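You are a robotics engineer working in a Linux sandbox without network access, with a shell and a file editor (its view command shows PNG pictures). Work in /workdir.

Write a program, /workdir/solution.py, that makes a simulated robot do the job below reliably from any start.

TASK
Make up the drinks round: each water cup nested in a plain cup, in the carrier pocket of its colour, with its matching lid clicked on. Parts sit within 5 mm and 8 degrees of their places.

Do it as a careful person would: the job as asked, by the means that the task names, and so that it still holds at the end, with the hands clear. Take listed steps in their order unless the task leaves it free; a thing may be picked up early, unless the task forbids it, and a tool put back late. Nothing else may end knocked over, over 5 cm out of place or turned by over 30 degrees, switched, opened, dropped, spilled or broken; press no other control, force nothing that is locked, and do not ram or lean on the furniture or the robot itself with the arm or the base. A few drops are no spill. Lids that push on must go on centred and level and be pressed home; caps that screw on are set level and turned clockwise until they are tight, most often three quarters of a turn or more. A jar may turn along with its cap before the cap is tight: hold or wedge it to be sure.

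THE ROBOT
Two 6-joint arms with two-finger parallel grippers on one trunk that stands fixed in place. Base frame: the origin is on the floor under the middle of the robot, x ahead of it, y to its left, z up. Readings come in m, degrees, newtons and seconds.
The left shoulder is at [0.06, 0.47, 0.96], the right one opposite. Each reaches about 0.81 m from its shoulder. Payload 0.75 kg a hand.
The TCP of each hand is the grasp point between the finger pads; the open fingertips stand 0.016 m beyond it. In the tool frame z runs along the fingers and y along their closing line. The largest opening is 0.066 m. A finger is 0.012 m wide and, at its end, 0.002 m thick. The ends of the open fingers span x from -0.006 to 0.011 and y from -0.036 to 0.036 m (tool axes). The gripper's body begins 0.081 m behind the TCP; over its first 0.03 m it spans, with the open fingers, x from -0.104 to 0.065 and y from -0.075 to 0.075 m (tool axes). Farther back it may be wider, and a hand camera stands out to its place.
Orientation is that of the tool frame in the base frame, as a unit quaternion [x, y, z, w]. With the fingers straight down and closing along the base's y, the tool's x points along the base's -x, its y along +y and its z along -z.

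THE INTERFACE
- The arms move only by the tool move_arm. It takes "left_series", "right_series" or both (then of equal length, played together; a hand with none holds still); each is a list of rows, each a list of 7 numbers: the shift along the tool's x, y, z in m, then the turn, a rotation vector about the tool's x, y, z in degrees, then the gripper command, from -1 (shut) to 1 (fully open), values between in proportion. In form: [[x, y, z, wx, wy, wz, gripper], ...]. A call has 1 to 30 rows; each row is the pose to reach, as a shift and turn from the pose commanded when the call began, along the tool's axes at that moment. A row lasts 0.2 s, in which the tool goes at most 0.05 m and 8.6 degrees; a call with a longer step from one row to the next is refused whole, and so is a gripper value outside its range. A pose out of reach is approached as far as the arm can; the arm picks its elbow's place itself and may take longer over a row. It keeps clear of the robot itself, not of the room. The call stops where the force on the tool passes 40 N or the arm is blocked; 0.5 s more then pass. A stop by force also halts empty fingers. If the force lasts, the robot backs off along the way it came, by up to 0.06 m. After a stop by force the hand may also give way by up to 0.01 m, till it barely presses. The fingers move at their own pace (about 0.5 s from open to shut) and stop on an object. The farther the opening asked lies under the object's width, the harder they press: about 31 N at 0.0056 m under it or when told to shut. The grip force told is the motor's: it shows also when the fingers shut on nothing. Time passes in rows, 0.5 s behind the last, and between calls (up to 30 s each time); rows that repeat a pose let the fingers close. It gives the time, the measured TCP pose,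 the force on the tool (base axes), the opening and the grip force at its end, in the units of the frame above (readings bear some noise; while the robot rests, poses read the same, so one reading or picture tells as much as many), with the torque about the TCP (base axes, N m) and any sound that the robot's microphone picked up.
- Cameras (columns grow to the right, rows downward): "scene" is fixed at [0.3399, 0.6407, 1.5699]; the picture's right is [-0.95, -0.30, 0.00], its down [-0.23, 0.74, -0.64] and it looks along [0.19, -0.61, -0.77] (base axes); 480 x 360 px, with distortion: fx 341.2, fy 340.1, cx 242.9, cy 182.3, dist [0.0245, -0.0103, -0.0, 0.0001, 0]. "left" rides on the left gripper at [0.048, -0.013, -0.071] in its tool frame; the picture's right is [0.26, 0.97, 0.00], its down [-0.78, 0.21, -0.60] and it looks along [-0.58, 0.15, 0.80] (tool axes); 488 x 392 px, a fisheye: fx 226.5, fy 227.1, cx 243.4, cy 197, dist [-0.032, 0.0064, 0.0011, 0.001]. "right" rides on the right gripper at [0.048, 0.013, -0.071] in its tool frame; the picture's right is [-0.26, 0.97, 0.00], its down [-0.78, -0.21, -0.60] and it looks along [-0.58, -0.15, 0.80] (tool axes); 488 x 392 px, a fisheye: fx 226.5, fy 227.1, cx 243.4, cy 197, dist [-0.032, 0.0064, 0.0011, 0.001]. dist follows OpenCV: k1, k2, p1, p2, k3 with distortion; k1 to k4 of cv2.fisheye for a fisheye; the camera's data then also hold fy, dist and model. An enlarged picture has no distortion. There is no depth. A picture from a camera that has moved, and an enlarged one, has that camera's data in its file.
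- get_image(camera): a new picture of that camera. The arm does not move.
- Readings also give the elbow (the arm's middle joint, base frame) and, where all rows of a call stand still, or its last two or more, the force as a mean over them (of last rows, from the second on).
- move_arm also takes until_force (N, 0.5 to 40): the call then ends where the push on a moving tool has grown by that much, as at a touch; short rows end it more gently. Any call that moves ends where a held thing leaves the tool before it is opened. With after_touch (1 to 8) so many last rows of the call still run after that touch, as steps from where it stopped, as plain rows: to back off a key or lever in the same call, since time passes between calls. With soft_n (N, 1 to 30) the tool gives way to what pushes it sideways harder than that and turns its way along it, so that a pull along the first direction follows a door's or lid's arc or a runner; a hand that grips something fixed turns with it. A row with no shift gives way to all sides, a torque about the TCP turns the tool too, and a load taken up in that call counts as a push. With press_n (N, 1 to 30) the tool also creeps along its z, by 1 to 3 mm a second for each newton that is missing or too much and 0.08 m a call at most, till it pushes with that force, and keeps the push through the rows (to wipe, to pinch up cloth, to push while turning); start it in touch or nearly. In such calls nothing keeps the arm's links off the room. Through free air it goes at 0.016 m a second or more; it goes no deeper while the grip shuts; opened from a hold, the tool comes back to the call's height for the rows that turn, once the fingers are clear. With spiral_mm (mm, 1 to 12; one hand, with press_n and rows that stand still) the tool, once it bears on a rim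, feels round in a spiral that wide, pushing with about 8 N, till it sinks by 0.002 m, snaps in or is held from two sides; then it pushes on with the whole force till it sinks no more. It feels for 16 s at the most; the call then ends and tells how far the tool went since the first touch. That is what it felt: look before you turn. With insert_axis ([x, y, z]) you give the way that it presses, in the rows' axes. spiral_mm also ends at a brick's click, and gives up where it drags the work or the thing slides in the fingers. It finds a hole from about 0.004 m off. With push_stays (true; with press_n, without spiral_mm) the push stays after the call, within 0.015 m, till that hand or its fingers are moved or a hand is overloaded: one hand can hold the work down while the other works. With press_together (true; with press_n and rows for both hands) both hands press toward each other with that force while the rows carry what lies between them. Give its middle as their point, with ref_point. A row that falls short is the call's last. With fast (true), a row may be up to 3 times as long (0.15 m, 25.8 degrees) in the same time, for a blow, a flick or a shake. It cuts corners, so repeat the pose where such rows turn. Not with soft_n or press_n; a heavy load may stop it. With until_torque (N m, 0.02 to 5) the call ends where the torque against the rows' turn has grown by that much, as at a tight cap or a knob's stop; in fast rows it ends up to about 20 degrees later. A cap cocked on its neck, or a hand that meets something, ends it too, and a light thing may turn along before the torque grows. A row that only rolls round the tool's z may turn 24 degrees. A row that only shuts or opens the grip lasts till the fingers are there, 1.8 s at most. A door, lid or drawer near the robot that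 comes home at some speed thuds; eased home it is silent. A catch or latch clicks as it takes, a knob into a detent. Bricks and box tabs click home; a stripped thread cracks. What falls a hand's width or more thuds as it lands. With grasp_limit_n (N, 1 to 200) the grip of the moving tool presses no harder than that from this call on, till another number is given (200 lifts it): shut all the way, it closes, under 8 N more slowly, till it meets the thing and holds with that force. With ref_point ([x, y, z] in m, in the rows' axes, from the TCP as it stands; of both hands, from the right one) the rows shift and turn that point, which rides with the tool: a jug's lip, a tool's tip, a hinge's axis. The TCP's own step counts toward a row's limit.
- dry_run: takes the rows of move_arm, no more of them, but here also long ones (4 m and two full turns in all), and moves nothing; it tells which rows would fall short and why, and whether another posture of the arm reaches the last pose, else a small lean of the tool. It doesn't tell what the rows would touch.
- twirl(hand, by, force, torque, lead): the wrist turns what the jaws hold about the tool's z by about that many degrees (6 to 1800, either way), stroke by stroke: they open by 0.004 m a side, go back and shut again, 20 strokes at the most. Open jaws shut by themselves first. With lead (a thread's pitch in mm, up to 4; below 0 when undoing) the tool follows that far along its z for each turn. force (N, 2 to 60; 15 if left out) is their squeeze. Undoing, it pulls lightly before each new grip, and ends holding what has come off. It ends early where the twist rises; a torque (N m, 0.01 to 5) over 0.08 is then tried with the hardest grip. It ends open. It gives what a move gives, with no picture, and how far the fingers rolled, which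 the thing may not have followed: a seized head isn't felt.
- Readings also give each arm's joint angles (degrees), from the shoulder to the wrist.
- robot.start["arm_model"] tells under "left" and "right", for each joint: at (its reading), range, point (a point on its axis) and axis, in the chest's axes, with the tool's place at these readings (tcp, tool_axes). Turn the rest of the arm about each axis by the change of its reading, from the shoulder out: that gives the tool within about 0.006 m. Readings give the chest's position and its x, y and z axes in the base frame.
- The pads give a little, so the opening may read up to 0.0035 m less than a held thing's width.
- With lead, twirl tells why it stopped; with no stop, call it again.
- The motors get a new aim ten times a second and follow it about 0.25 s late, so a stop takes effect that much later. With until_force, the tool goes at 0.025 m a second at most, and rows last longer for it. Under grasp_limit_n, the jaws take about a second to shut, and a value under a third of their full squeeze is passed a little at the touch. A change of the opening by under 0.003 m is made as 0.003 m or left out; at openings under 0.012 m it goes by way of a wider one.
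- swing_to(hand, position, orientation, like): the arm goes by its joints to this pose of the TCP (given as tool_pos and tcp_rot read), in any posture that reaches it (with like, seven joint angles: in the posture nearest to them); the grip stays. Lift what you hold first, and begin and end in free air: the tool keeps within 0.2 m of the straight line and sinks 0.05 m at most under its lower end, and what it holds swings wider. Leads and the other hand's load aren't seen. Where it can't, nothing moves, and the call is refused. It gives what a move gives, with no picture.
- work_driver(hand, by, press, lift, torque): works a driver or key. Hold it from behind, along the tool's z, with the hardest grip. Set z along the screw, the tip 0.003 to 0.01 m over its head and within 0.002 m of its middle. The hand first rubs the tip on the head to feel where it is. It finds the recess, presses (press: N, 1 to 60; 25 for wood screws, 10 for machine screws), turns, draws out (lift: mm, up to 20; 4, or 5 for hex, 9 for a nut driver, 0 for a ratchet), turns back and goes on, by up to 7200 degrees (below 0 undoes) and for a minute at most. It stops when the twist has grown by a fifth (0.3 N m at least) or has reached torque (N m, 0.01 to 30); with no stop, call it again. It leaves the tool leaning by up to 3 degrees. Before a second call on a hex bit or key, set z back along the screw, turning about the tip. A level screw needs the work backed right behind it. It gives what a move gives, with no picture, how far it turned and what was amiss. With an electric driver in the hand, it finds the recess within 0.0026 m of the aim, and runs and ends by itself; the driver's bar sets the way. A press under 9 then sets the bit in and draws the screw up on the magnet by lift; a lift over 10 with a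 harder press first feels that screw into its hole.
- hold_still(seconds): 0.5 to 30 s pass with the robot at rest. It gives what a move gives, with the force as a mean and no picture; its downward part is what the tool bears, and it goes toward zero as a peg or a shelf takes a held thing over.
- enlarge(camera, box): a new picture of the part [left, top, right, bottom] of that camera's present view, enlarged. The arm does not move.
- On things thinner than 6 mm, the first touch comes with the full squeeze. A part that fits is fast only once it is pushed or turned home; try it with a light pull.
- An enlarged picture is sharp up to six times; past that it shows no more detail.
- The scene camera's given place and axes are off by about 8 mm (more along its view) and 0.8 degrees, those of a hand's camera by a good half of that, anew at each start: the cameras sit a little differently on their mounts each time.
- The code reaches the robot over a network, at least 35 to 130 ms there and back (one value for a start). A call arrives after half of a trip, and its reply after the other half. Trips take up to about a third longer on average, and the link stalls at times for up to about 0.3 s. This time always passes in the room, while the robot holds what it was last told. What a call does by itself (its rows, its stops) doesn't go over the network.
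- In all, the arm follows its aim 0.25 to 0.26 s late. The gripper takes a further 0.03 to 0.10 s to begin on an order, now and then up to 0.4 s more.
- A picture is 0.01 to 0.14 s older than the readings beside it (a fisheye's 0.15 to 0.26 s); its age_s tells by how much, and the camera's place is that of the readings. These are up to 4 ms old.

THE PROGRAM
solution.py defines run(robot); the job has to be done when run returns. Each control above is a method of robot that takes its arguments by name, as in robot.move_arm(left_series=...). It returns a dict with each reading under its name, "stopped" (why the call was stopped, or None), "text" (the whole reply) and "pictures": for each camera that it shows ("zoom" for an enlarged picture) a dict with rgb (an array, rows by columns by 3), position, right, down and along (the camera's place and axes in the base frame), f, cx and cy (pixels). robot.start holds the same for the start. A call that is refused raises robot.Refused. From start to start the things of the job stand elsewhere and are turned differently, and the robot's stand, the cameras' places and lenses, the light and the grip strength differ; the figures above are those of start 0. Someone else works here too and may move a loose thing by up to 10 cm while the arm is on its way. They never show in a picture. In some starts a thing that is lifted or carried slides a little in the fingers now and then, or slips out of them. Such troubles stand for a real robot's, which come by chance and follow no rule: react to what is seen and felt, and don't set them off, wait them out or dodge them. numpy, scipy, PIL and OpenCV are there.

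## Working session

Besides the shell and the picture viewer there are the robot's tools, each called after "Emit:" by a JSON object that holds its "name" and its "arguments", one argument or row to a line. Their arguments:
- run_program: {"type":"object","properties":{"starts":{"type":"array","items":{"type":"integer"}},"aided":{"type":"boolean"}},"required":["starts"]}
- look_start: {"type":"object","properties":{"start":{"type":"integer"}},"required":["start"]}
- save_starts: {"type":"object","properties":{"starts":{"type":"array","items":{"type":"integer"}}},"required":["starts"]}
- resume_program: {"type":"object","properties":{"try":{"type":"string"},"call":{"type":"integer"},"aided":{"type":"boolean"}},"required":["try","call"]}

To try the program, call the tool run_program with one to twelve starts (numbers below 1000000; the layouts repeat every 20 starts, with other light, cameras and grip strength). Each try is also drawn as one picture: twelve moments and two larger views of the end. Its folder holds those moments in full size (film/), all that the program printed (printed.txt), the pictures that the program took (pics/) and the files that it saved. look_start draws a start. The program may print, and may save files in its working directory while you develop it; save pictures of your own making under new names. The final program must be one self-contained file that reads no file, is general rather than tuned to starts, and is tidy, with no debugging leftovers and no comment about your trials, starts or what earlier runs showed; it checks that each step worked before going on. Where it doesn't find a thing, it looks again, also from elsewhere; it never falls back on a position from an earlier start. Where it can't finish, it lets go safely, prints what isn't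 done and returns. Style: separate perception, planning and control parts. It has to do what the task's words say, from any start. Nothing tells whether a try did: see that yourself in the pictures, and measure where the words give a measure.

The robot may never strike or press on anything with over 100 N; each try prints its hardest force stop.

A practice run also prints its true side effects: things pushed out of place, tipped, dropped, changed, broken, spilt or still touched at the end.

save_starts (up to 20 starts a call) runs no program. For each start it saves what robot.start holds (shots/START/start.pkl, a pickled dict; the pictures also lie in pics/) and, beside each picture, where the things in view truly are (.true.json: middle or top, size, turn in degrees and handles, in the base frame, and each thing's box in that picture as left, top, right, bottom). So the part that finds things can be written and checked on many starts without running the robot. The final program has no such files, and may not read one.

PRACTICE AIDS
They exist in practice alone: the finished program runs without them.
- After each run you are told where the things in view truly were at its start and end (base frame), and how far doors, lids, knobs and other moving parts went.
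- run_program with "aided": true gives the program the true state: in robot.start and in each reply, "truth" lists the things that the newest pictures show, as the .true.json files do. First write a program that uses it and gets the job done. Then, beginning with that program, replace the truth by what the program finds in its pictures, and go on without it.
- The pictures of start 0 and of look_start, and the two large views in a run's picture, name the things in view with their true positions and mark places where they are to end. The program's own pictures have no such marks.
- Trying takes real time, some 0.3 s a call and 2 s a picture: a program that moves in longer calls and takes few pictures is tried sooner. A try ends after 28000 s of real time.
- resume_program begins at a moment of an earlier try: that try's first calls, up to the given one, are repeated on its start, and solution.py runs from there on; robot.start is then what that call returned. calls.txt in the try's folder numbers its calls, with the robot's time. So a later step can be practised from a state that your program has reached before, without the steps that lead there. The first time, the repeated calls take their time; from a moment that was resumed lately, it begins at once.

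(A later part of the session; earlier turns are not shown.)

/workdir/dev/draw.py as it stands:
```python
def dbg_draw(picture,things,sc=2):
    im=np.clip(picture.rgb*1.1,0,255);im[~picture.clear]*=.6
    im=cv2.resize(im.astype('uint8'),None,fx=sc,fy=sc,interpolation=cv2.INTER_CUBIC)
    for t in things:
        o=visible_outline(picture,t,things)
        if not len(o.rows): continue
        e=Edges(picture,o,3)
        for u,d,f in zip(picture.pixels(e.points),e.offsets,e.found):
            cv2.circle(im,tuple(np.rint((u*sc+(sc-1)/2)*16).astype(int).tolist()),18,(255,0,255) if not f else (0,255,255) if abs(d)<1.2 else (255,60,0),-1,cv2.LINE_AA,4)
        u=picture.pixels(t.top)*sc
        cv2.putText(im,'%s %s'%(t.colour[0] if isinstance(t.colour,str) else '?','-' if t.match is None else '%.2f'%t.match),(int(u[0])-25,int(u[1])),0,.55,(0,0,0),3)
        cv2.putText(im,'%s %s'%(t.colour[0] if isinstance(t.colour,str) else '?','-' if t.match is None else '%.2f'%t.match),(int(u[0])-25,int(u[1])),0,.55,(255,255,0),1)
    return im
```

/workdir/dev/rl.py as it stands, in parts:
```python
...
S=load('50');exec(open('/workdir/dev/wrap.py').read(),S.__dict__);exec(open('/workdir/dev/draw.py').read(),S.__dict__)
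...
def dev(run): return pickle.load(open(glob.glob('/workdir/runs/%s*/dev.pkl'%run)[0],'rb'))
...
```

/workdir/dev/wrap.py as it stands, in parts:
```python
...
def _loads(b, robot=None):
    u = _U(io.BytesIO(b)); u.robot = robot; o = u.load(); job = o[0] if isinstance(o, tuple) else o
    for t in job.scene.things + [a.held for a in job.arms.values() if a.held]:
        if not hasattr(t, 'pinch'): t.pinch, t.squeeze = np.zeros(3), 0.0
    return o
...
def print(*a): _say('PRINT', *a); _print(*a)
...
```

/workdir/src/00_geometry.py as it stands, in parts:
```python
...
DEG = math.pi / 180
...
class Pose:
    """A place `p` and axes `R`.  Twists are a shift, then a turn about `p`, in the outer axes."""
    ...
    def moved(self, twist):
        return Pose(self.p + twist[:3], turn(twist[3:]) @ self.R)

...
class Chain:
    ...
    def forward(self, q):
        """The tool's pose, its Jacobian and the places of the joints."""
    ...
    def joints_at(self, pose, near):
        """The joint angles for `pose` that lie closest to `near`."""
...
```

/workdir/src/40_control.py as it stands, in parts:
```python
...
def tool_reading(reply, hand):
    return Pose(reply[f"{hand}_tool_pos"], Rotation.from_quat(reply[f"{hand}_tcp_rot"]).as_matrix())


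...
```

```bash
cd /workdir; cat src/20_scene.py src/30_planning.py
```

```text
class Sighting(Edges):
    """The pixels at which some points of a thing were found, as a measurement."""

    def __init__(self, picture, points, pixels):
        self.points = np.repeat(points, 2, axis=0)
        self.offsets = (pixels - picture.pixels(points)).ravel()
        self.weights = np.full(len(self.points), 30.0)
        self.slopes = picture.slopes(self.points, np.tile(np.eye(2), (len(points), 1)))


class Body:
    """Where one hand and its camera truly are, given the joint readings and their learnt errors."""

    # Standard deviations: joint offsets, shoulder place, tool offset, and play that comes and goes.
    PLAY = np.r_[[0.001] * 3, [0.2 * DEG] * 3]
    SPREAD = np.r_[np.array([0.7, 0.7, 0.7, 2.0, 1.5, 3.0]) * DEG, [0.002] * 3,
                   [0.0015] * 3, [0.3 * DEG] * 3, PLAY]

    def __init__(self, chain, slot):
        self.chain, self.slot = chain, slot
        self.errors = np.zeros(len(self.SPREAD))
        self.mount = None  # the camera in the tool frame
        self.aligned = False  # whether its camera has been lined up with the carrier
        self.last_view = None

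    def tool(self, q):
        """The true pose of the tool, and how it depends on the errors."""
        pose, jacobian, _ = self.chain.forward(q + self.errors[:6])
        by_errors = np.hstack([jacobian, np.eye(6)[:, :3], np.kron(np.eye(2), pose.R), np.eye(6)])
        return pose.moved(by_errors[:, 6:] @ self.errors[6:]), by_errors


@dataclass
class View:
    """A picture with the state of the hand that took it."""

    picture: Picture
    body: Body
    q: np.ndarray
    held: list

    @property
    def tool(self):
        return self.body.tool(self.q)[0]

    def aim(self):
        """Put the camera, and what the hand holds, where the hand is now believed to be."""
        camera = self.tool @ self.body.mount
        for thing in self.held:
            thing.pose = camera @ self.picture.pose.inverse() @ thing.pose
        self.picture.pose = camera

    def sees_well(self, thing):
        """Whether the thing is near enough, and seen steeply enough, to be judged."""
        sight = self.picture.pose.p - thing.top
        distance = np.linalg.norm(sight)
        return distance < 0.15 or (distance < 0.41 and sight[2] > 0.5 * distance)


class Scene:
    """The map: the things' poses and both arms' errors, kept by one Kalman filter."""

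    RANGE = 0.42  # farther things are too small in a picture to be trusted
    ON_TRAY = np.r_[0.01, 0.01, 0.0002, 0.1 * DEG, 0.1 * DEG, 4 * DEG]
    IN_CARRIER = np.r_[0.002, 0.002, 0.003, 2 * DEG, 2 * DEG, 2 * DEG]
    WANDER = np.r_[0.0002, 0.0002, 0.00005, 0.03 * DEG, 0.03 * DEG, 0.1 * DEG]

    def __init__(self, chains):
        size = len(Body.SPREAD)
        self.bodies = {hand: Body(chains[hand], slice(i * size, (i + 1) * size))
                       for i, hand in enumerate(HANDS)}
        self.covariance = np.diag(np.tile(Body.SPREAD, 2) ** 2)
        self.things = []
        self.carrier = None
        self.carrier_lost = False
        self.stacks = [[] for _ in CORNERS]  # what sits in each pocket, from the bottom up
        self.footing = []  # places where things have stood, which are therefore on the tray
        self.vacated = []  # places from which things have gone unexpectedly

    # ---- book-keeping

    @property
    def stacked(self):
        return [thing for stack in self.stacks for thing in stack]

    @property
    def loose(self):
        return [t for t in self.things if t is not self.carrier and t not in self.stacked]

    @property
    def located(self):
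        return self.loose if self.carrier_lost else self.things

    def missing(self, held=()):
        """The names of the parts whose place is not known."""
        wanted = ["plain cup"] * 4 + [f"{c} {part}" for c in COLOURS for part in ("water cup", "lid")]
        for name in map(str, [*self.things, *held]):
            if name in wanted:
                wanted.remove(name)
        if not self.carrier or self.carrier_lost or set(self.carrier.colour) != set(COLOURS):
            wanted.append("carrier")
        return wanted

    def add(self, thing, spread):
        size = len(self.covariance)
        self.covariance = np.pad(self.covariance, (0, 6))
        thing.slot = slice(size, size + 6)
        self.things.append(thing)
        self.loosen(thing, spread)

    def remove(self, thing):
        keep = np.delete(np.arange(len(self.covariance)), thing.slot)
        self.covariance = self.covariance[np.ix_(keep, keep)]
        for later in self.things[self.things.index(thing) + 1:]:
            later.slot = slice(later.slot.start - 6, later.slot.stop - 6)
        self.things.remove(thing)
        for stack in self.stacks:
            if thing in stack:
                stack.remove(thing)

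    def loosen(self, thing, spread):
        self.covariance[thing.slot, thing.slot] += np.diag(np.asarray(spread) ** 2)

    def group(self, thing):
        """The thing, and all that slides along with it."""
        return [thing] if thing in self.loose else [self.carrier] + self.stacked

    def allow_slide(self, thing, shift):
        """Allow for the thing having slid over the tray by about `shift`."""
        motions, group = np.zeros((len(self.covariance), 3)), self.group(thing)
        for member in group:
            motions[member.slot, :2] = np.eye(6)[:, :2] * shift
            swing = np.r_[np.cross(UP, member.pose.p - group[0].pose.p), UP]
            motions[member.slot, 2] = swing * shift / 0.1
        self.covariance += motions @ motions.T

    def slide(self, thing, pose):
        """Carry the thing's group over to where the thing has been seen."""
        change = standing(pose.p, pose.yaw) @ standing(thing.pose.p, thing.pose.yaw).inverse()
        for member in self.group(thing):
            member.pose = change @ member.pose
        self.allow_slide(thing, 0.005)

    def seat(self, pocket, layer):
        """The pose in which that layer of a pocket's stack belongs."""
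        if layer == 0:
            return self.carrier.pose @ Pose(POCKET_OFFSET * CORNERS[pocket] + SEAT_HEIGHTS[0] * UP)
        # The leaflet shows the sip holes toward the green and yellow side.
        front = sum(CORNERS[self.carrier.colour.index(colour)] for colour in ("green", "yellow"))
        seat = self.stacks[pocket][layer - 1].pose @ Pose(SEAT_HEIGHTS[layer] * UP)
        return seat.spun(bearing(self.carrier.pose.R @ front @ seat.R))

    # ---- the filter

    def begin(self, view):
        """Let the map and the hand's play loosen for what has passed since the last picture."""
        body, place = view.body, view.tool.p
        kept = 0.0
        if body.last_view is not None:
            kept = 0.9 * math.exp(-np.linalg.norm(place - body.last_view) / 0.15)
        play, body.last_view = slice(body.slot.stop - 6, body.slot.stop), place
        body.errors[-6:] *= kept
        self.covariance[play] *= kept
        self.covariance[:, play] *= kept
        self.covariance[play, play] += np.diag((1 - kept ** 2) * Body.PLAY ** 2)
        for thing in self.things:
            self.loosen(thing, self.WANDER)

    def _apply(self, view, step):
        for body in self.bodies.values():
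            body.errors = body.errors + step[body.slot]
        for thing in self.things:
            thing.pose = thing.pose.moved(step[thing.slot])
        view.aim()

    def _update(self, view, measure, reaches):
        """Fit everything at once to what `measure(reach)` finds for each thing in the picture."""
        prior, so_far = np.linalg.inv(self.covariance), np.zeros(len(self.covariance))
        for reach in reaches:
            tool, by_errors = view.body.tool(view.q)
            blocks, offsets, weights = [np.zeros((0, len(prior)))], [[]], [[]]
            for thing, edges in measure(reach):
                block = np.zeros((len(edges.points), len(prior)))
                block[:, thing.slot] = edges.jacobian(thing.pose.p)
                block[:, view.body.slot] = -edges.jacobian(tool.p) @ by_errors
                blocks.append(block)
                offsets.append(edges.offsets)
                weights.append(edges.weights)
            step, information = robust_step(np.vstack(blocks), np.concatenate(offsets),
                                            np.concatenate(weights), prior, so_far, reach)
            self._apply(view, step)
            so_far += step
        return so_far, information

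    def align(self, view):
        """Line a hand's camera up for the first time, by the carrier."""
        seen = find_carrier(view.picture, [])
        if seen is None:
            return
        if self.carrier is None:
            self.carrier = Thing("carrier", seen.colour, standing(seen.pose.p, seen.pose.yaw))
            self.add(self.carrier, self.ON_TRAY * [3, 3, 1, 1, 1, 2])
        corners = CARRIER_HALF * CORNERS + CARRIER_HEIGHT * UP
        pixels = view.picture.pixels(self._carrier_pose(seen) @ corners)
        self._update(view, lambda _: [
            (self.carrier, Sighting(view.picture, self.carrier.pose @ corners, pixels))], (60, 20, 4))
        view.body.aligned = True

    def _carrier_pose(self, seen):
        """The pose of a sighting of the carrier, turned so that its colours agree with the map."""
        def agreement(quarters):
            colours = seen.colour[quarters:] + seen.colour[:quarters]
            same = sum(1 if a == b else -1 for a, b in zip(colours, self.carrier.colour) if a and b)
            return same + math.cos(seen.pose.yaw + quarters * math.pi / 2 - self.carrier.pose.yaw) / 4

        return seen.pose.spun(max(range(4), key=agreement) * math.pi / 2)

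    def track(self, view):
        """Refine the map by the picture.  Returns the things that it does not bear out."""
        picture, doubted = view.picture, []
        near = [t for t in self.located if np.linalg.norm(t.top - picture.pose.p) < self.RANGE]

        def measure(reach):
            for thing in near:
                outline = visible_outline(picture, thing, self.located + view.held)
                if thing not in doubted and len(outline.rows):
                    yield thing, Edges(picture, outline, reach)

        for thing in self.things:
            thing.match = None
        while True:
            so_far, information = self._update(view, measure, (9, 7, 5, 4, 3, 3))
            failed = []
            for thing, edges in list(measure(3)):
                thing.match = edges.match(20)
                if edges.match(5) is not None and edges.match(5) < DOUBTFUL:
                    failed.append(thing)
            if not failed:
                self.covariance = np.linalg.inv(information)
                return doubted
            self._apply(view, -so_far)
            doubted += failed

    def follow_up(self, view, doubted):
        """Look near its old place for each thing in doubt, and give up those that have gone."""
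        shifted = False
        for thing in doubted:
            if thing in self.stacked or thing.match is None or not view.sees_well(thing):
                continue
            before, gone = thing.pose, thing.match < REFUTED
            others = [t for t in self.located if t not in self.group(thing)] + view.held
            found = seek_thing(view.picture, thing, self.ON_TRAY * [1, 1, 5, 5, 5, 1], others)
            seen, thing.pose = thing.pose, before
            if found:
                self.slide(thing, seen)
                shifted = True
            elif gone:
                self.vacated.append(thing.pose.p)
                if thing is self.carrier:
                    self.carrier_lost = True
                else:
                    self.remove(thing)
        return shifted

    def discover(self, view):
        """Search the picture for parts that the map lacks.  Returns whether it found any."""
        picture, missing, count = view.picture, self.missing(view.held), len(self.located)
        if self.carrier_lost:
            seen = find_carrier(picture, self.located + view.held)
            if seen is None:
                return False
            self.slide(self.carrier, self._carrier_pose(seen))
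            self.carrier_lost = False
        candidates = []
        if any(name.endswith("cup") for name in missing):
            candidates += cup_candidates(picture, self.things + view.held)
        if any(name.endswith("lid") for name in missing):
            colours = [colour for colour in COLOURS if f"{colour} lid" in missing]
            candidates += lid_candidates(picture, self.things + view.held, colours)
        for thing in candidates:
            if view.sees_well(thing) and self._is_free(thing) and fit_thing(
                    picture, thing, self.ON_TRAY * [1, 1, 5, 5, 5, 1], self.things + view.held) > CERTAIN:
                thing.pose = standing(thing.pose.p)
                self.add(thing, self.ON_TRAY)
                self.footing.append(thing.pose.p[:2])
        return len(self.located) > count

    def _is_free(self, thing):
        """Whether the map has room for a new thing of this kind at this place."""
        if np.abs(self.carrier.pose.inverse() @ thing.pose.p)[:2].max() < CARRIER_HALF + 0.015:
            return False
        return not any(np.linalg.norm((thing.pose.p - other.pose.p)[:2]) < 0.05
                       or (thing.kind == "lid" and str(other) == str(thing)) for other in self.loose)

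    def observe(self, view):
        """Bring the map up to date with one picture."""
        if not view.body.aligned:
            self.align(view)
        if not view.body.aligned:
            return
        shifted = self.follow_up(view, self.track(view))
        if (self.missing(view.held) and self.discover(view)) or shifted:
            self.track(view)
        for thing in self.located:
            if thing.match is not None and thing.match > CONFIRMED:
                read = read_sip_hole if thing.kind == "lid" else read_colour
                read(view.picture, thing, self.located + view.held)


# ======================================================================================
# Planning: which hand takes which part, by which grip, and where it sets it down
# ======================================================================================

TILTS, TURNS = np.arange(0, 57, 4) * DEG, np.arange(0, 360, 6) * DEG
RELAY_COST, SKEW_COST = 8.0, 60.0  # of setting a part down on the way, and of a lid left askew
# Points of the left hand that could meet a neighbour: its camera's underside and its body.
HAND_POINTS = np.array(
    [[x, y, z] for x, z in ((0.058, -0.063), (0.066, -0.08)) for y in (-0.031, -0.02, -0.009, 0.002)]
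    + [[x, y, z] for x, z in ((0.037, -0.081), (0.045, -0.11)) for y in np.linspace(-0.075, 0.075, 7)])
FINGER_POINTS = np.vstack([TIP_FRONT, TIP_BACK, FINGER_HEEL, FINGER_ROOT[:3]]
                          + [TIP_FRONT + share * (FINGER_KNEE - TIP_FRONT) for share in (0.25, 0.5, 0.75)])


def open_width(thing):
    """How far the fingers stand open on their way to and from a part."""
    return 0.059 if thing.kind == "lid" else OPENING


def shut_width(thing):
    """The opening asked for to hold a part: cups are thin, and must not be squeezed far."""
    return 0.04 if thing.kind == "lid" else 0.049


def grip_on(thing, tilt):
    """The tool's pose in the part's frame, for a grip across a cup's rim or a lid's boss."""
    if thing.kind == "lid":
        pad, height = np.array([0.0055, 0, 0.0105]) + tilt * np.array([0.0025, 0, 0.002]), 0.0125
    else:
        pad, height = np.array([0.0045, 0, 0.001 if thing.colour == "white" else 0.004]), 0.061
    axes = tool_axes(0, tilt)
    return Pose(height * UP - axes @ pad, axes)


def release_height(thing):
    """How far over its seat a part is let go, so that the fingertips stay off the rim below."""
    return 0.004 if thing.kind == "cup" and thing.colour != "white" else 0.0


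def distance_to(thing, points):
    """How far the points are from a thing, taken as a column that stands on the tray."""
    local = thing.pose.inverse() @ points
    if thing.kind == "carrier":
        beside = np.abs(local[..., :2]).max(-1) - CARRIER_HALF
    else:
        beside = np.hypot(local[..., 0], local[..., 1]) - LID_RADIUS
    return np.maximum(beside, local[..., 2] - thing.height)


@dataclass
class Pick:
    hand: str
    thing: Thing
    grip: Pose  # the tool in the part's frame
    pocket: int
    cost: float


@dataclass
class Placing:
    spot: Pose | None  # where on the tray the part is set down; None for its seat in the carrier
    spin: float  # by how much the part is turned there


class Planner:
    """Rates a part's grips, laid out by tilt and by turn about the part, at places of the map."""

    def __init__(self, scene, thing, pocket):
        self.scene, self.thing = scene, thing
        self.seat = scene.seat(pocket, len(scene.stacks[pocket])).shifted(release_height(thing) * UP)
        self.pocket, self.grips = pocket, [grip_on(thing, tilt) for tilt in TILTS]
        self.skew_costs = np.where((TURNS > 0) & (thing.kind == "lid"), SKEW_COST, 0.0)
        self.arrivals = {hand: self.onward(self.rate(hand, self.seat), self.skew_costs)
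                         for hand in HANDS}

    def rate(self, hand, pose, grips=None):
        """The cost of each grip with the part at `pose`.  Measured `grips` get more leeway."""
        chain, leeway, grips = self.scene.bodies[hand].chain, grips is not None, grips or self.grips
        spins = np.array([pose.spun(angle).R for angle in TURNS])
        axes = np.array([spins @ grip.R for grip in grips])
        places = np.array([spins @ grip.p for grip in grips]) + pose.p
        tilt = np.arccos(np.clip(-axes[..., 2, 2], -1, 1))
        cost = ((tilt - 16 * DEG) / (22 * DEG)) ** 2
        for lift in (0, carrying_height(self.scene) - pose.p[2]):
            bends = chain.bends(places + lift * UP, axes)
            _, _, elbow, roll, bend, spin = np.moveaxis(bends, -1, 0) / DEG
            joints = chain.joints_for(bends)
            room = np.minimum(joints - chain.limits[:, 0], chain.limits[:, 1] - joints).min(-1)
            fits = ((elbow > 19 - 5 * leeway) & (room > (2.5 - 1.5 * leeway) * DEG) & (np.abs(spin) < 150)
                    & (np.abs(roll) < np.where(bend > 10, 70, 35) + 10 * leeway))
            strain = ((np.maximum(55 - elbow, 0) / 20) ** 3 + (roll / 45) ** 2 + (spin / 130) ** 2
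                      + np.exp(-(bend / 12) ** 2) + 10 * np.exp(-np.abs(room) / (3 * DEG)))
            cost = cost + np.where(fits, strain / 2, np.inf)
        gap = self.clearance(hand, places, axes, pose)
        crowding = (np.maximum(0.016 - gap, 0) / 0.006) ** 2
        return np.where(gap > 0.005 - 0.003 * leeway, cost + crowding, np.inf)

    def clearance(self, hand, places, axes, pose):
        fingers = [on_finger(FINGER_POINTS, side, open_width(self.thing)) for side in (-1, 1)]
        points = np.vstack([HAND_POINTS * [1, 1 if hand == "left" else -1, 1], *fingers])
        points = places[..., None, :] + points @ axes.swapaxes(-1, -2)
        gap = points[..., :len(HAND_POINTS), 2].min(-1) - TRAY_Z - 0.003
        for other in self.scene.things:
            apart = np.linalg.norm((other.pose.p - pose.p)[:2])
            if other is self.scene.carrier or (other is not self.thing and 0.04 < apart < 0.19):
                gap = np.minimum(gap, distance_to(other, points).min(-1))
        return gap

    @staticmethod
    def onward(costs, spin_costs):
        """For each grip, the least cost of setting the part down, over all spins of the part."""
        return np.min([np.roll(costs, -k, axis=1) + extra for k, extra in enumerate(spin_costs)], axis=0)

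    def spots(self):
        """Free places on the tray, each with the cost of finishing from there for each spin."""
        scene = self.scene
        known = np.vstack([scene.footing, (scene.carrier.pose @ (0.06 * CORNERS))[:, :2]])
        sides = ConvexHull(known).equations
        others = [other for other in scene.things if other is not self.thing]
        for x in np.arange(known[:, 0].min(), known[:, 0].max(), 0.025):
            for y in np.arange(known[:, 1].min(), known[:, 1].max(), 0.025):
                spot = standing((x, y))
                if (sides @ [x, y, 1]).max() > 0.005 or np.linalg.norm(spot.p - self.seat.p) > 0.33:
                    continue
                gap = min(distance_to(other, spot.p) for other in others) - LID_RADIUS
                if gap > 0.012:
                    rates = {hand: self.rate(hand, spot) for hand in HANDS}
                    finish = [min((np.roll(rates[hand], -k, axis=1) + self.arrivals[hand]).min()
                                  for hand in HANDS) for k in range(len(TURNS))]
                    yield spot, rates, np.array(finish) + RELAY_COST + 0.02 / gap

    def pick(self, relay):
        """The best way to take the part, straight to its seat or else by way of a free spot."""
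        after = dict(self.arrivals)
        for _, rates, finish in self.spots() if relay else []:
            after = {hand: np.minimum(after[hand], self.onward(rates[hand], finish)) for hand in HANDS}
        totals = np.array([self.rate(hand, self.thing.pose) + after[hand] for hand in HANDS])
        hand, tilt, spin = np.unravel_index(totals.argmin(), totals.shape)
        grip = Pose([0, 0, 0]).spun(TURNS[spin]) @ self.grips[tilt]
        return Pick(HANDS[hand], self.thing, grip, self.pocket, totals.min())

    def placing(self, hand, grip):
        """The best place for the part as it is now held; None if the hand can reach none."""
        costs = self.rate(hand, self.seat, [grip])[0] + self.skew_costs
        options = [(costs.min(), Placing(None, TURNS[costs.argmin()]))]
        for spot, _, finish in self.spots() if costs.min() > 2 * RELAY_COST else []:
            costs = self.rate(hand, spot, [grip])[0] + np.minimum(finish, 2 * SKEW_COST)
            options.append((costs.min(), Placing(spot, TURNS[costs.argmin()])))
        cost, placing = min(options, key=lambda option: option[0])
        return placing if np.isfinite(cost) else None


def carrying_height(scene):
    """The height at which the foot of a carried part clears everything else."""
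    return max(thing.top[2] for thing in scene.things) + 0.024


def part_for(scene, pocket):
    """The name of the part that a pocket needs next."""
    colour = scene.carrier.colour[pocket]
    return ("plain cup", f"{colour} water cup", f"{colour} lid")[len(scene.stacks[pocket])]


def next_pick(scene, pockets):
    """The next transfer.  Far pockets come first, since the hand reaches over the near ones."""
    def remoteness(pocket):
        return min(np.linalg.norm(scene.seat(pocket, 0).p - body.chain.shoulder)
                   for body in scene.bodies.values())

    picks = []
    for pocket in sorted(pockets, key=remoteness, reverse=True):
        planners = [Planner(scene, thing, pocket) for thing in scene.loose
                    if str(thing) == part_for(scene, pocket)]
        for relay in (False, True):
            picks += [planner.pick(relay) for planner in planners]
            best = min(picks, key=lambda pick: pick.cost, default=None)
            if best and best.cost < (4 if relay else 1.6) * RELAY_COST:
                return best
    return best if best and np.isfinite(best.cost) else None


def viewpoint(chain, place):
    """A tool pose, high over the tray, whose camera has `place` in the clear part of its view."""
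    offset = np.asarray(place)[:2] - chain.shoulder[:2]
    reach = np.clip(np.linalg.norm(offset) - 0.09, 0.25, 0.56)
    tilt = np.interp(reach, (0.44, 0.56), (8 * DEG, 24 * DEG))
    return Pose([*(chain.shoulder[:2] + reach * unit(offset)), 1.0], tool_axes(bearing(offset), tilt))


def parking(chain, tilt):
    """A tool pose that is out of the other arm's way."""
    azimuth = -math.copysign(15 * DEG, chain.shoulder[1])
    place = chain.shoulder + turn(UP * azimuth) @ [0.23 + 0.2 * math.sin(tilt), 0, 0.08]
    return Pose(place, tool_axes(azimuth, tilt))
```

Emit:
{"name": "resume_program", "arguments": {
  "try": "009_start14",
  "call": 209,
  "aided": true
}}

```text
start 14: the program ran to its end; ended at 403 s after 33 calls; force stops 0; side effects: none; picture: runs/010_start14/film.png
truly, at the start (base frame, m): cup carrier middle [0.487, 0.016, 0.771], turned -91.0 degrees; plain cup middle [0.512, 0.178, 0.786], turned 167.0 degrees; water cup middle [0.306, -0.217, 0.786], turned -156.0 degrees; plain cup middle [0.502, 0.358, 0.786], turned 133.0 degrees; water cup middle [0.418, -0.154, 0.786], turned 165.0 degrees; plain cup middle [0.319, 0.298, 0.786], turned -172.0 degrees; water cup middle [0.474, -0.296, 0.786], turned -95.0 degrees; plain cup middle [0.4, 0.322, 0.786], turned -91.0 degrees; water cup middle [0.553, -0.184, 0.786], turned 99.0 degrees; cup lid middle [0.327, -0.036, 0.763], turned -1.0 degrees; cup lid middle [0.335, 0.152, 0.763], turned -91.0 degrees; cup lid middle [0.332, -0.118, 0.763], turned -91.0 degrees; cup lid middle [0.334, 0.062, 0.763], turned -91.0 degrees; drinks tray middle [0.442, 0.016, 0.754], turned -91.0 degrees; drinks leaflet middle [0.75, 0.108, 0.883], turned -97.0 degrees
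truly, at the end (base frame, m): cup carrier middle [0.483, 0.019, 0.771], turned -92.0 degrees; plain cup middle [0.528, -0.027, 0.79], turned 151.0 degrees; water cup middle [0.529, 0.062, 0.803], turned -150.0 degrees; plain cup middle [0.529, 0.062, 0.79], turned 102.0 degrees; water cup middle [0.528, -0.027, 0.803], turned 169.0 degrees; plain cup middle [0.438, 0.066, 0.79], turned 162.0 degrees; water cup middle [0.438, 0.066, 0.803], turned -72.0 degrees; plain cup middle [0.435, -0.026, 0.79], turned -130.0 degrees; water cup middle [0.435, -0.026, 0.803], turned 122.0 degrees; cup lid middle [0.327, -0.036, 0.763], turned -1.0 degrees; cup lid middle [0.528, -0.027, 0.838], turned -90.0 degrees; cup lid middle [0.332, -0.117, 0.763], turned -91.0 degrees; cup lid middle [0.334, 0.062, 0.763], turned -91.0 degrees; drinks tray middle [0.442, 0.016, 0.754], turned -91.0 degrees; drinks leaflet middle [0.75, 0.108, 0.883], turned -97.0 degrees
hover #221 [-0.2 -0.2 10.3] [-0.3  0.1  0.2] F [ 2.1  0.5 -1.5] op 0.0496 [([0.525, -0.03, 0.848], 1)]
5 #223 [ 0.9 -1.3  6. ] [-0.2 -0.2 -0.1] F [1.5 0.2 3.8] op 0.0496 [([0.526, -0.031, 0.844], 1)]
2 #225 [ 2.2 -1.2  3.7] [ 0.  -0.1 -0.4] F [ 5.3 -1.1  6.8] op 0.0496 [([0.527, -0.03, 0.843], 1)]
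-1 #227 [ 1.8 -0.7  3.3] [ 0.   1.4 -0.7] F [ 6.8 -0.6  7.6] op 0.0496 [([0.527, -0.029, 0.842], 1)]
-4 #229 [ 2.5 -0.4  0.2] [-0.3  1.4 -0.6] F [11.3 -1.5  7.1] op 0.0496 [([0.527, -0.028, 0.839], 1)]
-8 #231 [ 4.4 -0.4  0.1] [-0.2  2.1 -0.9] F [ 8.9 -1.   9.6] op 0.0496 [([0.529, -0.027, 0.839], 2)]
-12 #233 [6.  0.5 0.2] [-0.6  2.6 -1.5] F [ 6.  -1.3 11. ] op 0.0498 [([0.529, -0.026, 0.839], 2)]
-16 #235 [6.3 0.9 0.3] [-0.7  2.6 -2.4] F [ 4.8 -1.4 11.8] op 0.0498 [([0.529, -0.025, 0.839], 3)]
-22 #237 [6.8 1.4 0.4] [-0.9  2.3  1.6] F [-1.2  0.8 13.6] op 0.0498 [([0.529, -0.025, 0.839], 3)]
-28 #239 [ 6.5 -0.9 -3.1] [  0.9 -16.7   2.8] F [-2.8  1.  17.4] op 0.0498 [([0.53, -0.023, 0.839], 4)]
[  5.2   3.7  -3.1  12.1 -11.4   2.6] 0.29066791837069955
calls 242 looks 14 robot time 402.4 wall 124
```

```bash
cd /workdir; cut -c1-260 runs/010_start14/log.txt; tail -40 runs/010_start14/calls.txt | cut -c1-200 | tail -22
```

```text
  #210 LOOK0 r t0 [ 0.3 -1.4  0.7] [ 0.  -0.  -0.1] HELD 0.97 sq0.006 [-1.1 -0.2 -1.1] [-0.   0.2 -0. ] C:96 pc:80 pc:76 ywc:100 gwc:100 
   #211 r move n1 err [-0.4 -0.4  0.7] [-0.1  0.2  0.2] want [0.16, 0.0, -0.16, 0.2, 0.16, -0.04] miss [-0.04, -0.03, -0.19, -0.15, 0.42, -0.03] F [-6.1, -4.7, -2.3]
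  #212 LOOK1 r t372 [-0.5  0.3 -1.2] [ 0.  -0.   0.1] HELD 1.00 sq0.008 [-0.1 -0.   0. ] [ 0.1  0.1 -0. ] C:96 pc:58 pc:76 ywc:100 gwc:100 
   #213 r move n1 err [ 2.1 -0.9  1.3] [-0.  -0.4 -0.3] want [0.09, 0.08, -0.15, -0.34, -0.22, 0.48] miss [-0.02, 0.08, -0.24, -0.13, -0.34, 0.26] F [-2.4, -3.9, 2.8]
   #214 r move n1 err [-0.2 -1.1  0.3] [-0.2  0.1 -0.1] want [0.02, -0.08, 0.25, 0.09, 0.32, -0.19] miss [-0.02, -0.05, -0.02, -0.44, 0.09, 0.33] F [12.7, 10.6, -4.6]
   #215 r move n1 err [ 0.5 -1.4  1. ] [-0.3 -0.3 -0.2] want [0.03, 0.04, 0.03, 0.42, -0.1, -0.29] miss [-0.02, -0.14, 0.15, -0.37, -0.35, 0.23] F [6.1, 3.9, -1.6]
   #216 r move n1 err [ 0.5 -1.1  0.8] [-0.3 -0.3 -0.1] want [0.02, 0.14, -0.15, 0.37, 0.35, -0.24] miss [0.0, -0.12, 0.14, -0.37, -0.34, 0.16] F [-3.5, -4.0, 3.0]
   #217 r move n1 err [-0.6  1.3  0.2] [0.1 0.3 0.5] want [-0.0, 0.12, -0.14, 0.37, 0.34, -0.17] miss [0.02, 0.06, -0.26, 0.25, 0.6, -0.45] F [-12.0, -10.4, 1.5]
  #218 LOOK2 r t380 [-0.1  0.1 -0.2] [-0. -0.  0.] HELD 0.98 sq0.007 [-0.1 -0.   0. ] [0.1 0.  0. ] C:96 pc:71 pc:72 ywc:100 gwc:100 
   #219 r move n1 err [-1.   0.1 -0.3] [0.  0.3 0.1] want [0.02, -0.03, 0.18, -0.44, -0.58, 0.58] miss [-0.01, -0.01, -0.05, -0.08, 0.37, 0.06] F [2.7, 2.5, -0.9]
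   #220 r move n1 err [-0.5 -0.4  0. ] [-0.1  0.2  0.1] want [0.02, 0.01, 0.05, 0.04, -0.38, 0.01] miss [-0.03, -0.01, -0.08, -0.17, 0.28, -0.01] F [1.2, 1.8, -1.5]
  #221 LOOK3 r t383 [0.2 0.2 0.3] [0. 0. 0.] HELD 1.00 sq0.007 [ 0.1 -0.  -0. ] [-0.2 -0.1  0. ] C:96 pc:63 pc:64 bwc:90 ywc:100 gwc:100 
  steered z0.840 [-0.2 -0.2  0.3] [-0.3  0.1  0.2] q [ 40.7  42.8  69.4  16.3  34.6 -31.2]
PRINT hover #221 [-0.2 -0.2 10.3] [-0.3  0.1  0.2] F [ 2.1  0.5 -1.5] op 0.0496 [([0.525, -0.03, 0.848], 1)]
  #223 LOOK4 r t384 [-0.1 -0.1 -0.4] [-0.  0.  0.] HELD 0.97 sq0.003 [ 0.4  0.1 -0.2] [ 0.1 -0.1  0. ] C:95 pc:72 pc:68 ywc:100 gwc:100 
PRINT 5 #223 [ 0.9 -1.3  6. ] [-0.2 -0.2 -0.1] F [1.5 0.2 3.8] op 0.0496 [([0.526, -0.031, 0.844], 1)]
  #225 LOOK5 r t386 [-0.   0.1  0.2] [0. 0. 0.] HELD 0.96 sq-0.005 [ 0.8  0.1 -0.4] [0.1 0.4 0. ] C:95 pc:66 pc:66 ywc:100 gwc:100 
PRINT 2 #225 [ 2.2 -1.2  3.7] [ 0.  -0.1 -0.4] F [ 5.3 -1.1  6.8] op 0.0496 [([0.527, -0.03, 0.843], 1)]
  #227 LOOK6 r t388 [-0.1  0.  -0.3] [-0.  0.  0.] HELD 0.96 sq-0.001 [-0.9 -0.1  0.3] [-0.4  1.8 -0. ] C:95 pc:64 pc:68 ywc:97 gwc:100 
PRINT -1 #227 [ 1.8 -0.7  3.3] [ 0.   1.4 -0.7] F [ 6.8 -0.6  7.6] op 0.0496 [([0.527, -0.029, 0.842], 1)]
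   #228 ODD {'heard': 'snap'}
  #229 LOOK7 r t389 [0.1 0.3 0.1] [ 0. -0.  0.] HELD 0.94 sq0.005 [-0.9 -0.1  0.4] [-0.3  1.9 -0. ] C:92 pc:18 ywc:100 gwc:100 
PRINT -4 #229 [ 2.5 -0.4  0.2] [-0.3  1.4 -0.6] F [11.3 -1.5  7.1] op 0.0496 [([0.527, -0.028, 0.839], 1)]
  #231 LOOK8 r t391 [-0.2 -0.1 -0.1] [-0. -0. -0.] HELD 1.00 sq0.004 [-0.2 -0.2  0.3] [-0.4  3.2  0. ] C:95 pc:17 bwc:48 ywc:86 gwc:100 
PRINT -8 #231 [ 4.4 -0.4  0.1] [-0.2  2.1 -0.9] F [ 8.9 -1.   9.6] op 0.0496 [([0.529, -0.027, 0.839], 2)]
  #233 LOOK9 r t392 [-0.2 -0.   0.1] [-0. -0. -0.] HELD 1.00 sq0.003 [-0.   0.1  0.2] [-0.8  4.2  0. ] C:95 pc:16 bwc:8 ywc:89 gwc:100 
PRINT -12 #233 [6.  0.5 0.2] [-0.6  2.6 -1.5] F [ 6.  -1.3 11. ] op 0.0498 [([0.529, -0.026, 0.839], 2)]
  #235 LOOK10 r t394 [-0.2 -0.2 -0.1] [-0.1 -0.  -0.1] HELD 1.00 sq-0.002 [-0.6 -0.1  0.1] [-1.   4.3  0. ] C:98 pc:5 bwc:34 ywc:89 gwc:95 
PRINT -16 #235 [6.3 0.9 0.3] [-0.7  2.6 -2.4] F [ 4.8 -1.4 11.8] op 0.0498 [([0.529, -0.025, 0.839], 3)]
  #237 LOOK11 r t396 [0.1 0.2 0.1] [ 0.1 -0.   0. ] HELD 0.96 sq-0.003 [-0.3  0.   0. ] [-1.4  4.6  0. ] C:100 pc:5 bwc:23 ywc:93 gwc:100 
PRINT -22 #237 [6.8 1.4 0.4] [-0.9  2.3  1.6] F [-1.2  0.8 13.6] op 0.0498 [([0.529, -0.025, 0.839], 3)]
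  #239 LOOK12 r t398 [-0.2  0.1 -0.1] [ 0.1 -0.  -0. ] HELD 0.57 sq-0.008 [-2.  -3.1 -3.5] [  0.8 -13.9   0. ] C:96 pc:16 bwc:26 ywc:93 gwc:95 
PRINT -28 #239 [ 6.5 -0.9 -3.1] [  0.9 -16.7   2.8] F [-2.8  1.  17.4] op 0.0498 [([0.53, -0.023, 0.839], 4)]
   #240 fingers 0.059 -> 0.0588 force 0.1 drift [ 0.4 -0.9 -0.5]
   #241 r move n5 err [-0.2 -1.6 -0.8] [-0.3 -0.  -0.2] want [0.4, -4.17, 0.17, -9.23, -2.25, 10.75] miss [-0.05, 0.01, 0.11, 0.54, -0.26, -0.67] F [9.7, 5.7, -7.6]
  #242 LOOK13 r t402 [-0.4 -0.1  0.1] [-0.1  0.1 -0.2]  C:94 bwc:0 rwc:87 ywc:91 gwc:100 bl:29 
PRINT [  5.2   3.7  -3.1  12.1 -11.4   2.6] 0.29066791837069955
221 382.9 s get_image
222 384.3 s move_arm
223 384.5 s get_image
224 385.9 s move_arm
225 386.0 s get_image
226 387.5 s move_arm
227 387.7 s get_image
228 389.2 s move_arm
229 389.3 s get_image
230 390.8 s move_arm
231 390.9 s get_image
232 392.5 s move_arm
233 392.6 s get_image
234 394.1 s move_arm
235 394.2 s get_image
236 395.8 s move_arm
237 395.9 s get_image
238 397.5 s move_arm
239 397.6 s get_image
240 400.2 s move_arm
241 402.4 s move_arm
242 402.5 s get_image
```

View /workdir/runs/010_start14/film.png

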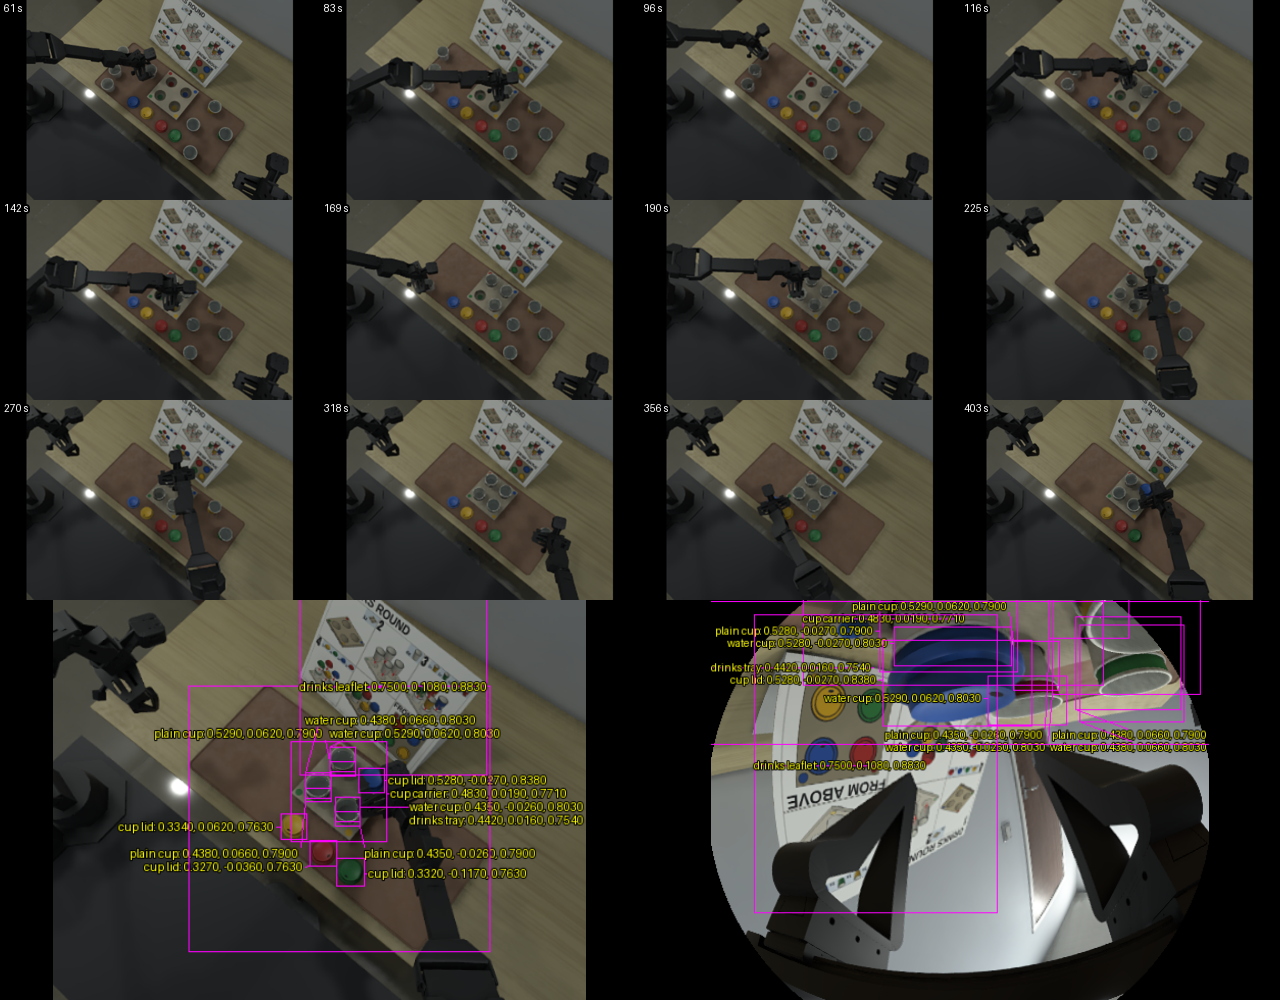

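```bash
cd /workdir/dev; cat lib.py | head -60; cat rl.py; cat q3.py | head -50
```

```text
import sys,glob,pickle,json,time
sys.path.insert(0,'/workdir/dev')
from mont import mont
import types
def load(upto='99'):
    m=types.ModuleType('sol');sys.modules['sol']=m
    for f in sorted(glob.glob('/workdir/src/*.py')):
        if f.split('/')[-1][:2]<=upto: exec(compile(open(f).read(),f,'exec'),m.__dict__)
    return m
"""replay looks: rl.py RUN i j k ...  (draws overlays after re-running each look)"""
from lib import *
import copy
S=load('50');exec(open('/workdir/dev/wrap.py').read(),S.__dict__);exec(open('/workdir/dev/draw.py').read(),S.__dict__)
globals().update({k:v for k,v in S.__dict__.items() if k[:2]!='__' and k!='print'})
def dev(run): return pickle.load(open(glob.glob('/workdir/runs/%s*/dev.pkl'%run)[0],'rb'))
class Fake:
    n=0;t=0;truth=None
    def __init__(s,L): s.pic=dict(L['pic']);s.pic['rgb']=cv2.imdecode(s.pic['rgb'],1);s.n=L['n']
    def get_image(s,camera): return {'pictures':{camera:s.pic}}
def replay(L,job=None):
    R=Fake(L);job=job or S._loads(L['state'],R);arm=job.arms[L['hand']];arm.robot=R;views=[];v0=arm.view
    def view(): views.append(v0());return views[-1]
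    type(arm).view,keep=(lambda s:view()),type(arm).view
    try: job.look(arm)
    except S.Setback as e: print('SETBACK',e)
    type(arm).view=keep
    return job,views[0]
if __name__=='__main__':
    D=dev(sys.argv[1]);ims=[]
    for i in map(int,sys.argv[2:]):
        job,v=replay(D['looks'][i]);print(i,S._LOG[-1]);ims.append(dbg_draw(v.picture,job.scene.located+v.held))
    mont(ims,'/workdir/pics/m.png',min(3,len(ims)) if len(ims)!=4 else 2,1,1 if len(ims)==1 else .8 if len(ims) in(2,4) else .6)
from q1 import *
np.set_printoptions(precision=1,suppress=True,linewidth=200)
for s in (4,10):
    sc=truth_scene(s)
    for k,t in enumerate([t for t in sc.loose if str(t)=='plain cup']): t.pose=sc.seat(k,0);sc.stacks[k].append(t)
    cup=[t for t in sc.loose if str(t)=='red water cup'][0]
    P=Planner(sc,cup,0);print(s,TILTS[8:]/DEG)
    for h in HANDS:
        print(h,'seat',P.rate(h,P.seat).min(1)[8:],'origin',P.rate(h,cup.pose).min(1)[8:])
    for spot,rates,fin in P.spots(): 
        if np.isfinite(fin.min()) or np.isfinite(rates['right'].min()) and spot.p[1]>-.15: print('   ',spot.p[:2]*1000,'%.1f R %.1f'%(fin.min(),rates['right'].min()),end='')
    print()
```

```bash
cd /workdir/dev; cat > k1.py <<'E'
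from rl import *
np.set_printoptions(precision=2,suppress=True,linewidth=200)
def series(run,hand):
    D=dev(run);job=S._loads(D['looks'][0]['state'],None);arm=job.arms[hand];ch=arm.chain
    cmd=arm.command;out=[];n0=D['looks'][0]['n']
    for n,name,kw,r in D['calls']:
        if n<n0: continue
        if name=='swing_to' and kw['hand']==hand: cmd=Pose(kw['position'],Rotation.from_quat(kw['orientation']).as_matrix())
        if name=='move_arm' and hand+'_series' in kw:
            row=np.array(kw[hand+'_series'][-1]);cmd=cmd.moved(np.r_[cmd.R@row[:3],cmd.R@row[3:6]*DEG])
            if r['stopped']: cmd=tool_reading(r,hand);continue
            q=ch.joints_at(tool_reading(r,hand),np.radians(r[hand+'_joint angles'])[ch.used]);qc=ch.joints_at(cmd,q);qc=ch.joints_at(cmd,qc)
            J=ch.forward(q)[1];W=np.r_[r[hand+'_ft_force'],r[hand+'_wrist_torque']]
            out.append((n,q,qc,J.T@W,W,J))
    return out,ch
if __name__=='__main__':
    o,ch=series('010','right')
    for n,q,qc,tau,W,J in o: print(n,(qc-q)/DEG,'tau',tau,'W',W)
    o,ch=series('009','right');o+=series('010','right')[0]
    d=np.array([(qc-q)/DEG for n,q,qc,tau,W,J in o]);T=np.array([x[3] for x in o])
    import matplotlib
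E
python3 k1.py 2>&1 | tail -30
```

```text
211 [ 0.16 -1.67 -0.62  0.14 -0.11  0.05] tau [ 0.45  1.92  2.73 -0.17  1.22 -0.04] W [-6.1  -4.7  -2.3   0.13 -0.27 -0.06]
213 [ 0.15 -0.57 -0.5   0.01 -0.04 -0.11] tau [-0.65 -1.04  0.44 -0.05  0.71  0.04] W [-2.4  -3.9   2.8  -0.13  0.33  0.1 ]
214 [ 0.02 -2.86 -0.09  0.44  0.07 -0.42] tau [-0.69  1.23 -2.88  0.05 -2.35 -0.  ] W [12.7  10.6  -4.6   0.07 -0.07 -0.01]
215 [ 0.02 -1.56 -0.53  0.41  0.1  -0.36] tau [-0.82  0.65 -1.04 -0.02 -0.73  0.05] W [ 6.1   3.9  -1.6  -0.15  0.29  0.05]
216 [-0.   -0.41 -0.79  0.46  0.47 -0.32] tau [-0.21 -1.25  0.43 -0.06  0.69 -0.04] W [-3.5  -4.    3.   -0.07  0.14  0.1 ]
217 [-0.02 -0.54 -0.45 -0.11 -0.35  0.27] tau [ 0.42  0.3   3.52 -0.21  2.16 -0.03] W [-12.   -10.4    1.5    0.12  -0.27  -0.08]
219 [ 0.01 -1.69 -0.06 -0.03 -0.5   0.06] tau [ 0.05  0.44 -0.44  0.03 -0.27 -0.01] W [ 2.7   2.5  -0.9  -0.12  0.19  0.08]
220 [ 0.03 -1.69 -0.28  0.17 -0.54  0.  ] tau [ 0.35  1.01  0.26  0.02  0.1  -0.  ] W [ 1.2   1.8  -1.5  -0.17  0.19  0.05]
222 [ 0.   -0.38 -0.03  0.48 -0.31 -0.32] tau [ 0.28 -2.19 -1.51  0.17 -0.22 -0.01] W [ 0.9   1.2   3.8  -0.2   0.32  0.12]
224 [ 0.01 -0.37 -0.15  0.26  0.13 -0.38] tau [-0.57 -4.49 -3.75  0.21 -1.21  0.02] W [ 4.6   2.9   6.8  -0.2   0.35  0.11]
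226 [ 0.04 -0.47  0.53  0.07 -0.51 -0.87] tau [-0.23 -5.11 -4.43  0.45 -1.44  0.11] W [ 5.3   4.3   7.6  -0.12  0.48  0.11]
228 [-0.05 -0.55  0.56  0.47 -0.32 -0.74] tau [-0.83 -5.47 -5.74  0.25 -2.31 -0.04] W [ 9.2   6.7   7.1  -0.16  0.22  0.12]
230 [-0.01 -0.24  0.57 -0.27 -0.11 -0.25] tau [-0.47 -6.79 -6.03  0.38 -2.07 -0.03] W [ 7.1   5.4   9.6  -0.15  0.27  0.16]
232 [-0.14  0.05  0.64 -0.18  0.12 -0.43] tau [-0.64 -7.38 -5.8   0.55 -1.65  0.12] W [ 5.2   3.2  11.    0.01  0.42  0.18]
234 [-0.05  0.32  1.01 -0.2  -0.7  -0.28] tau [-0.59 -7.85 -5.89  0.44 -1.14 -0.02] W [ 4.4   2.3  11.8   0.    0.29  0.3 ]
236 [-0.18  1.15  0.42 -0.87  0.13  0.18] tau [ 0.28 -8.52 -4.98  0.64  0.25  0.05] W [-1.4  -0.3  13.6  -0.07 -0.05 -0.2 ]
238 [-0.28  1.66  0.54 -0.44  0.09 -0.42] tau [  0.43 -10.67  -5.88   0.85   1.49   0.09] W [-2.7  -1.2  17.4  -0.11  0.03 -0.22]
240 [ 0.11 -1.78 -0.35 -0.77 -0.34  0.44] tau [-0.3   1.3  -0.42  0.19 -0.06  0.12] W [ 4.3   3.1  -3.1   0.3   0.11  0.18]
241 [ 0.19 -2.78 -0.18 -0.49 -0.1   0.63] tau [-1.41  3.94 -0.04  0.07 -0.78  0.03] W [ 9.7   5.7  -7.6   0.21  0.09  0.25]
Traceback (most recent call last):
  File "/workdir/dev/k1.py", line 21, in <module>
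    import matplotlib
ModuleNotFoundError: No module named 'matplotlib'
```

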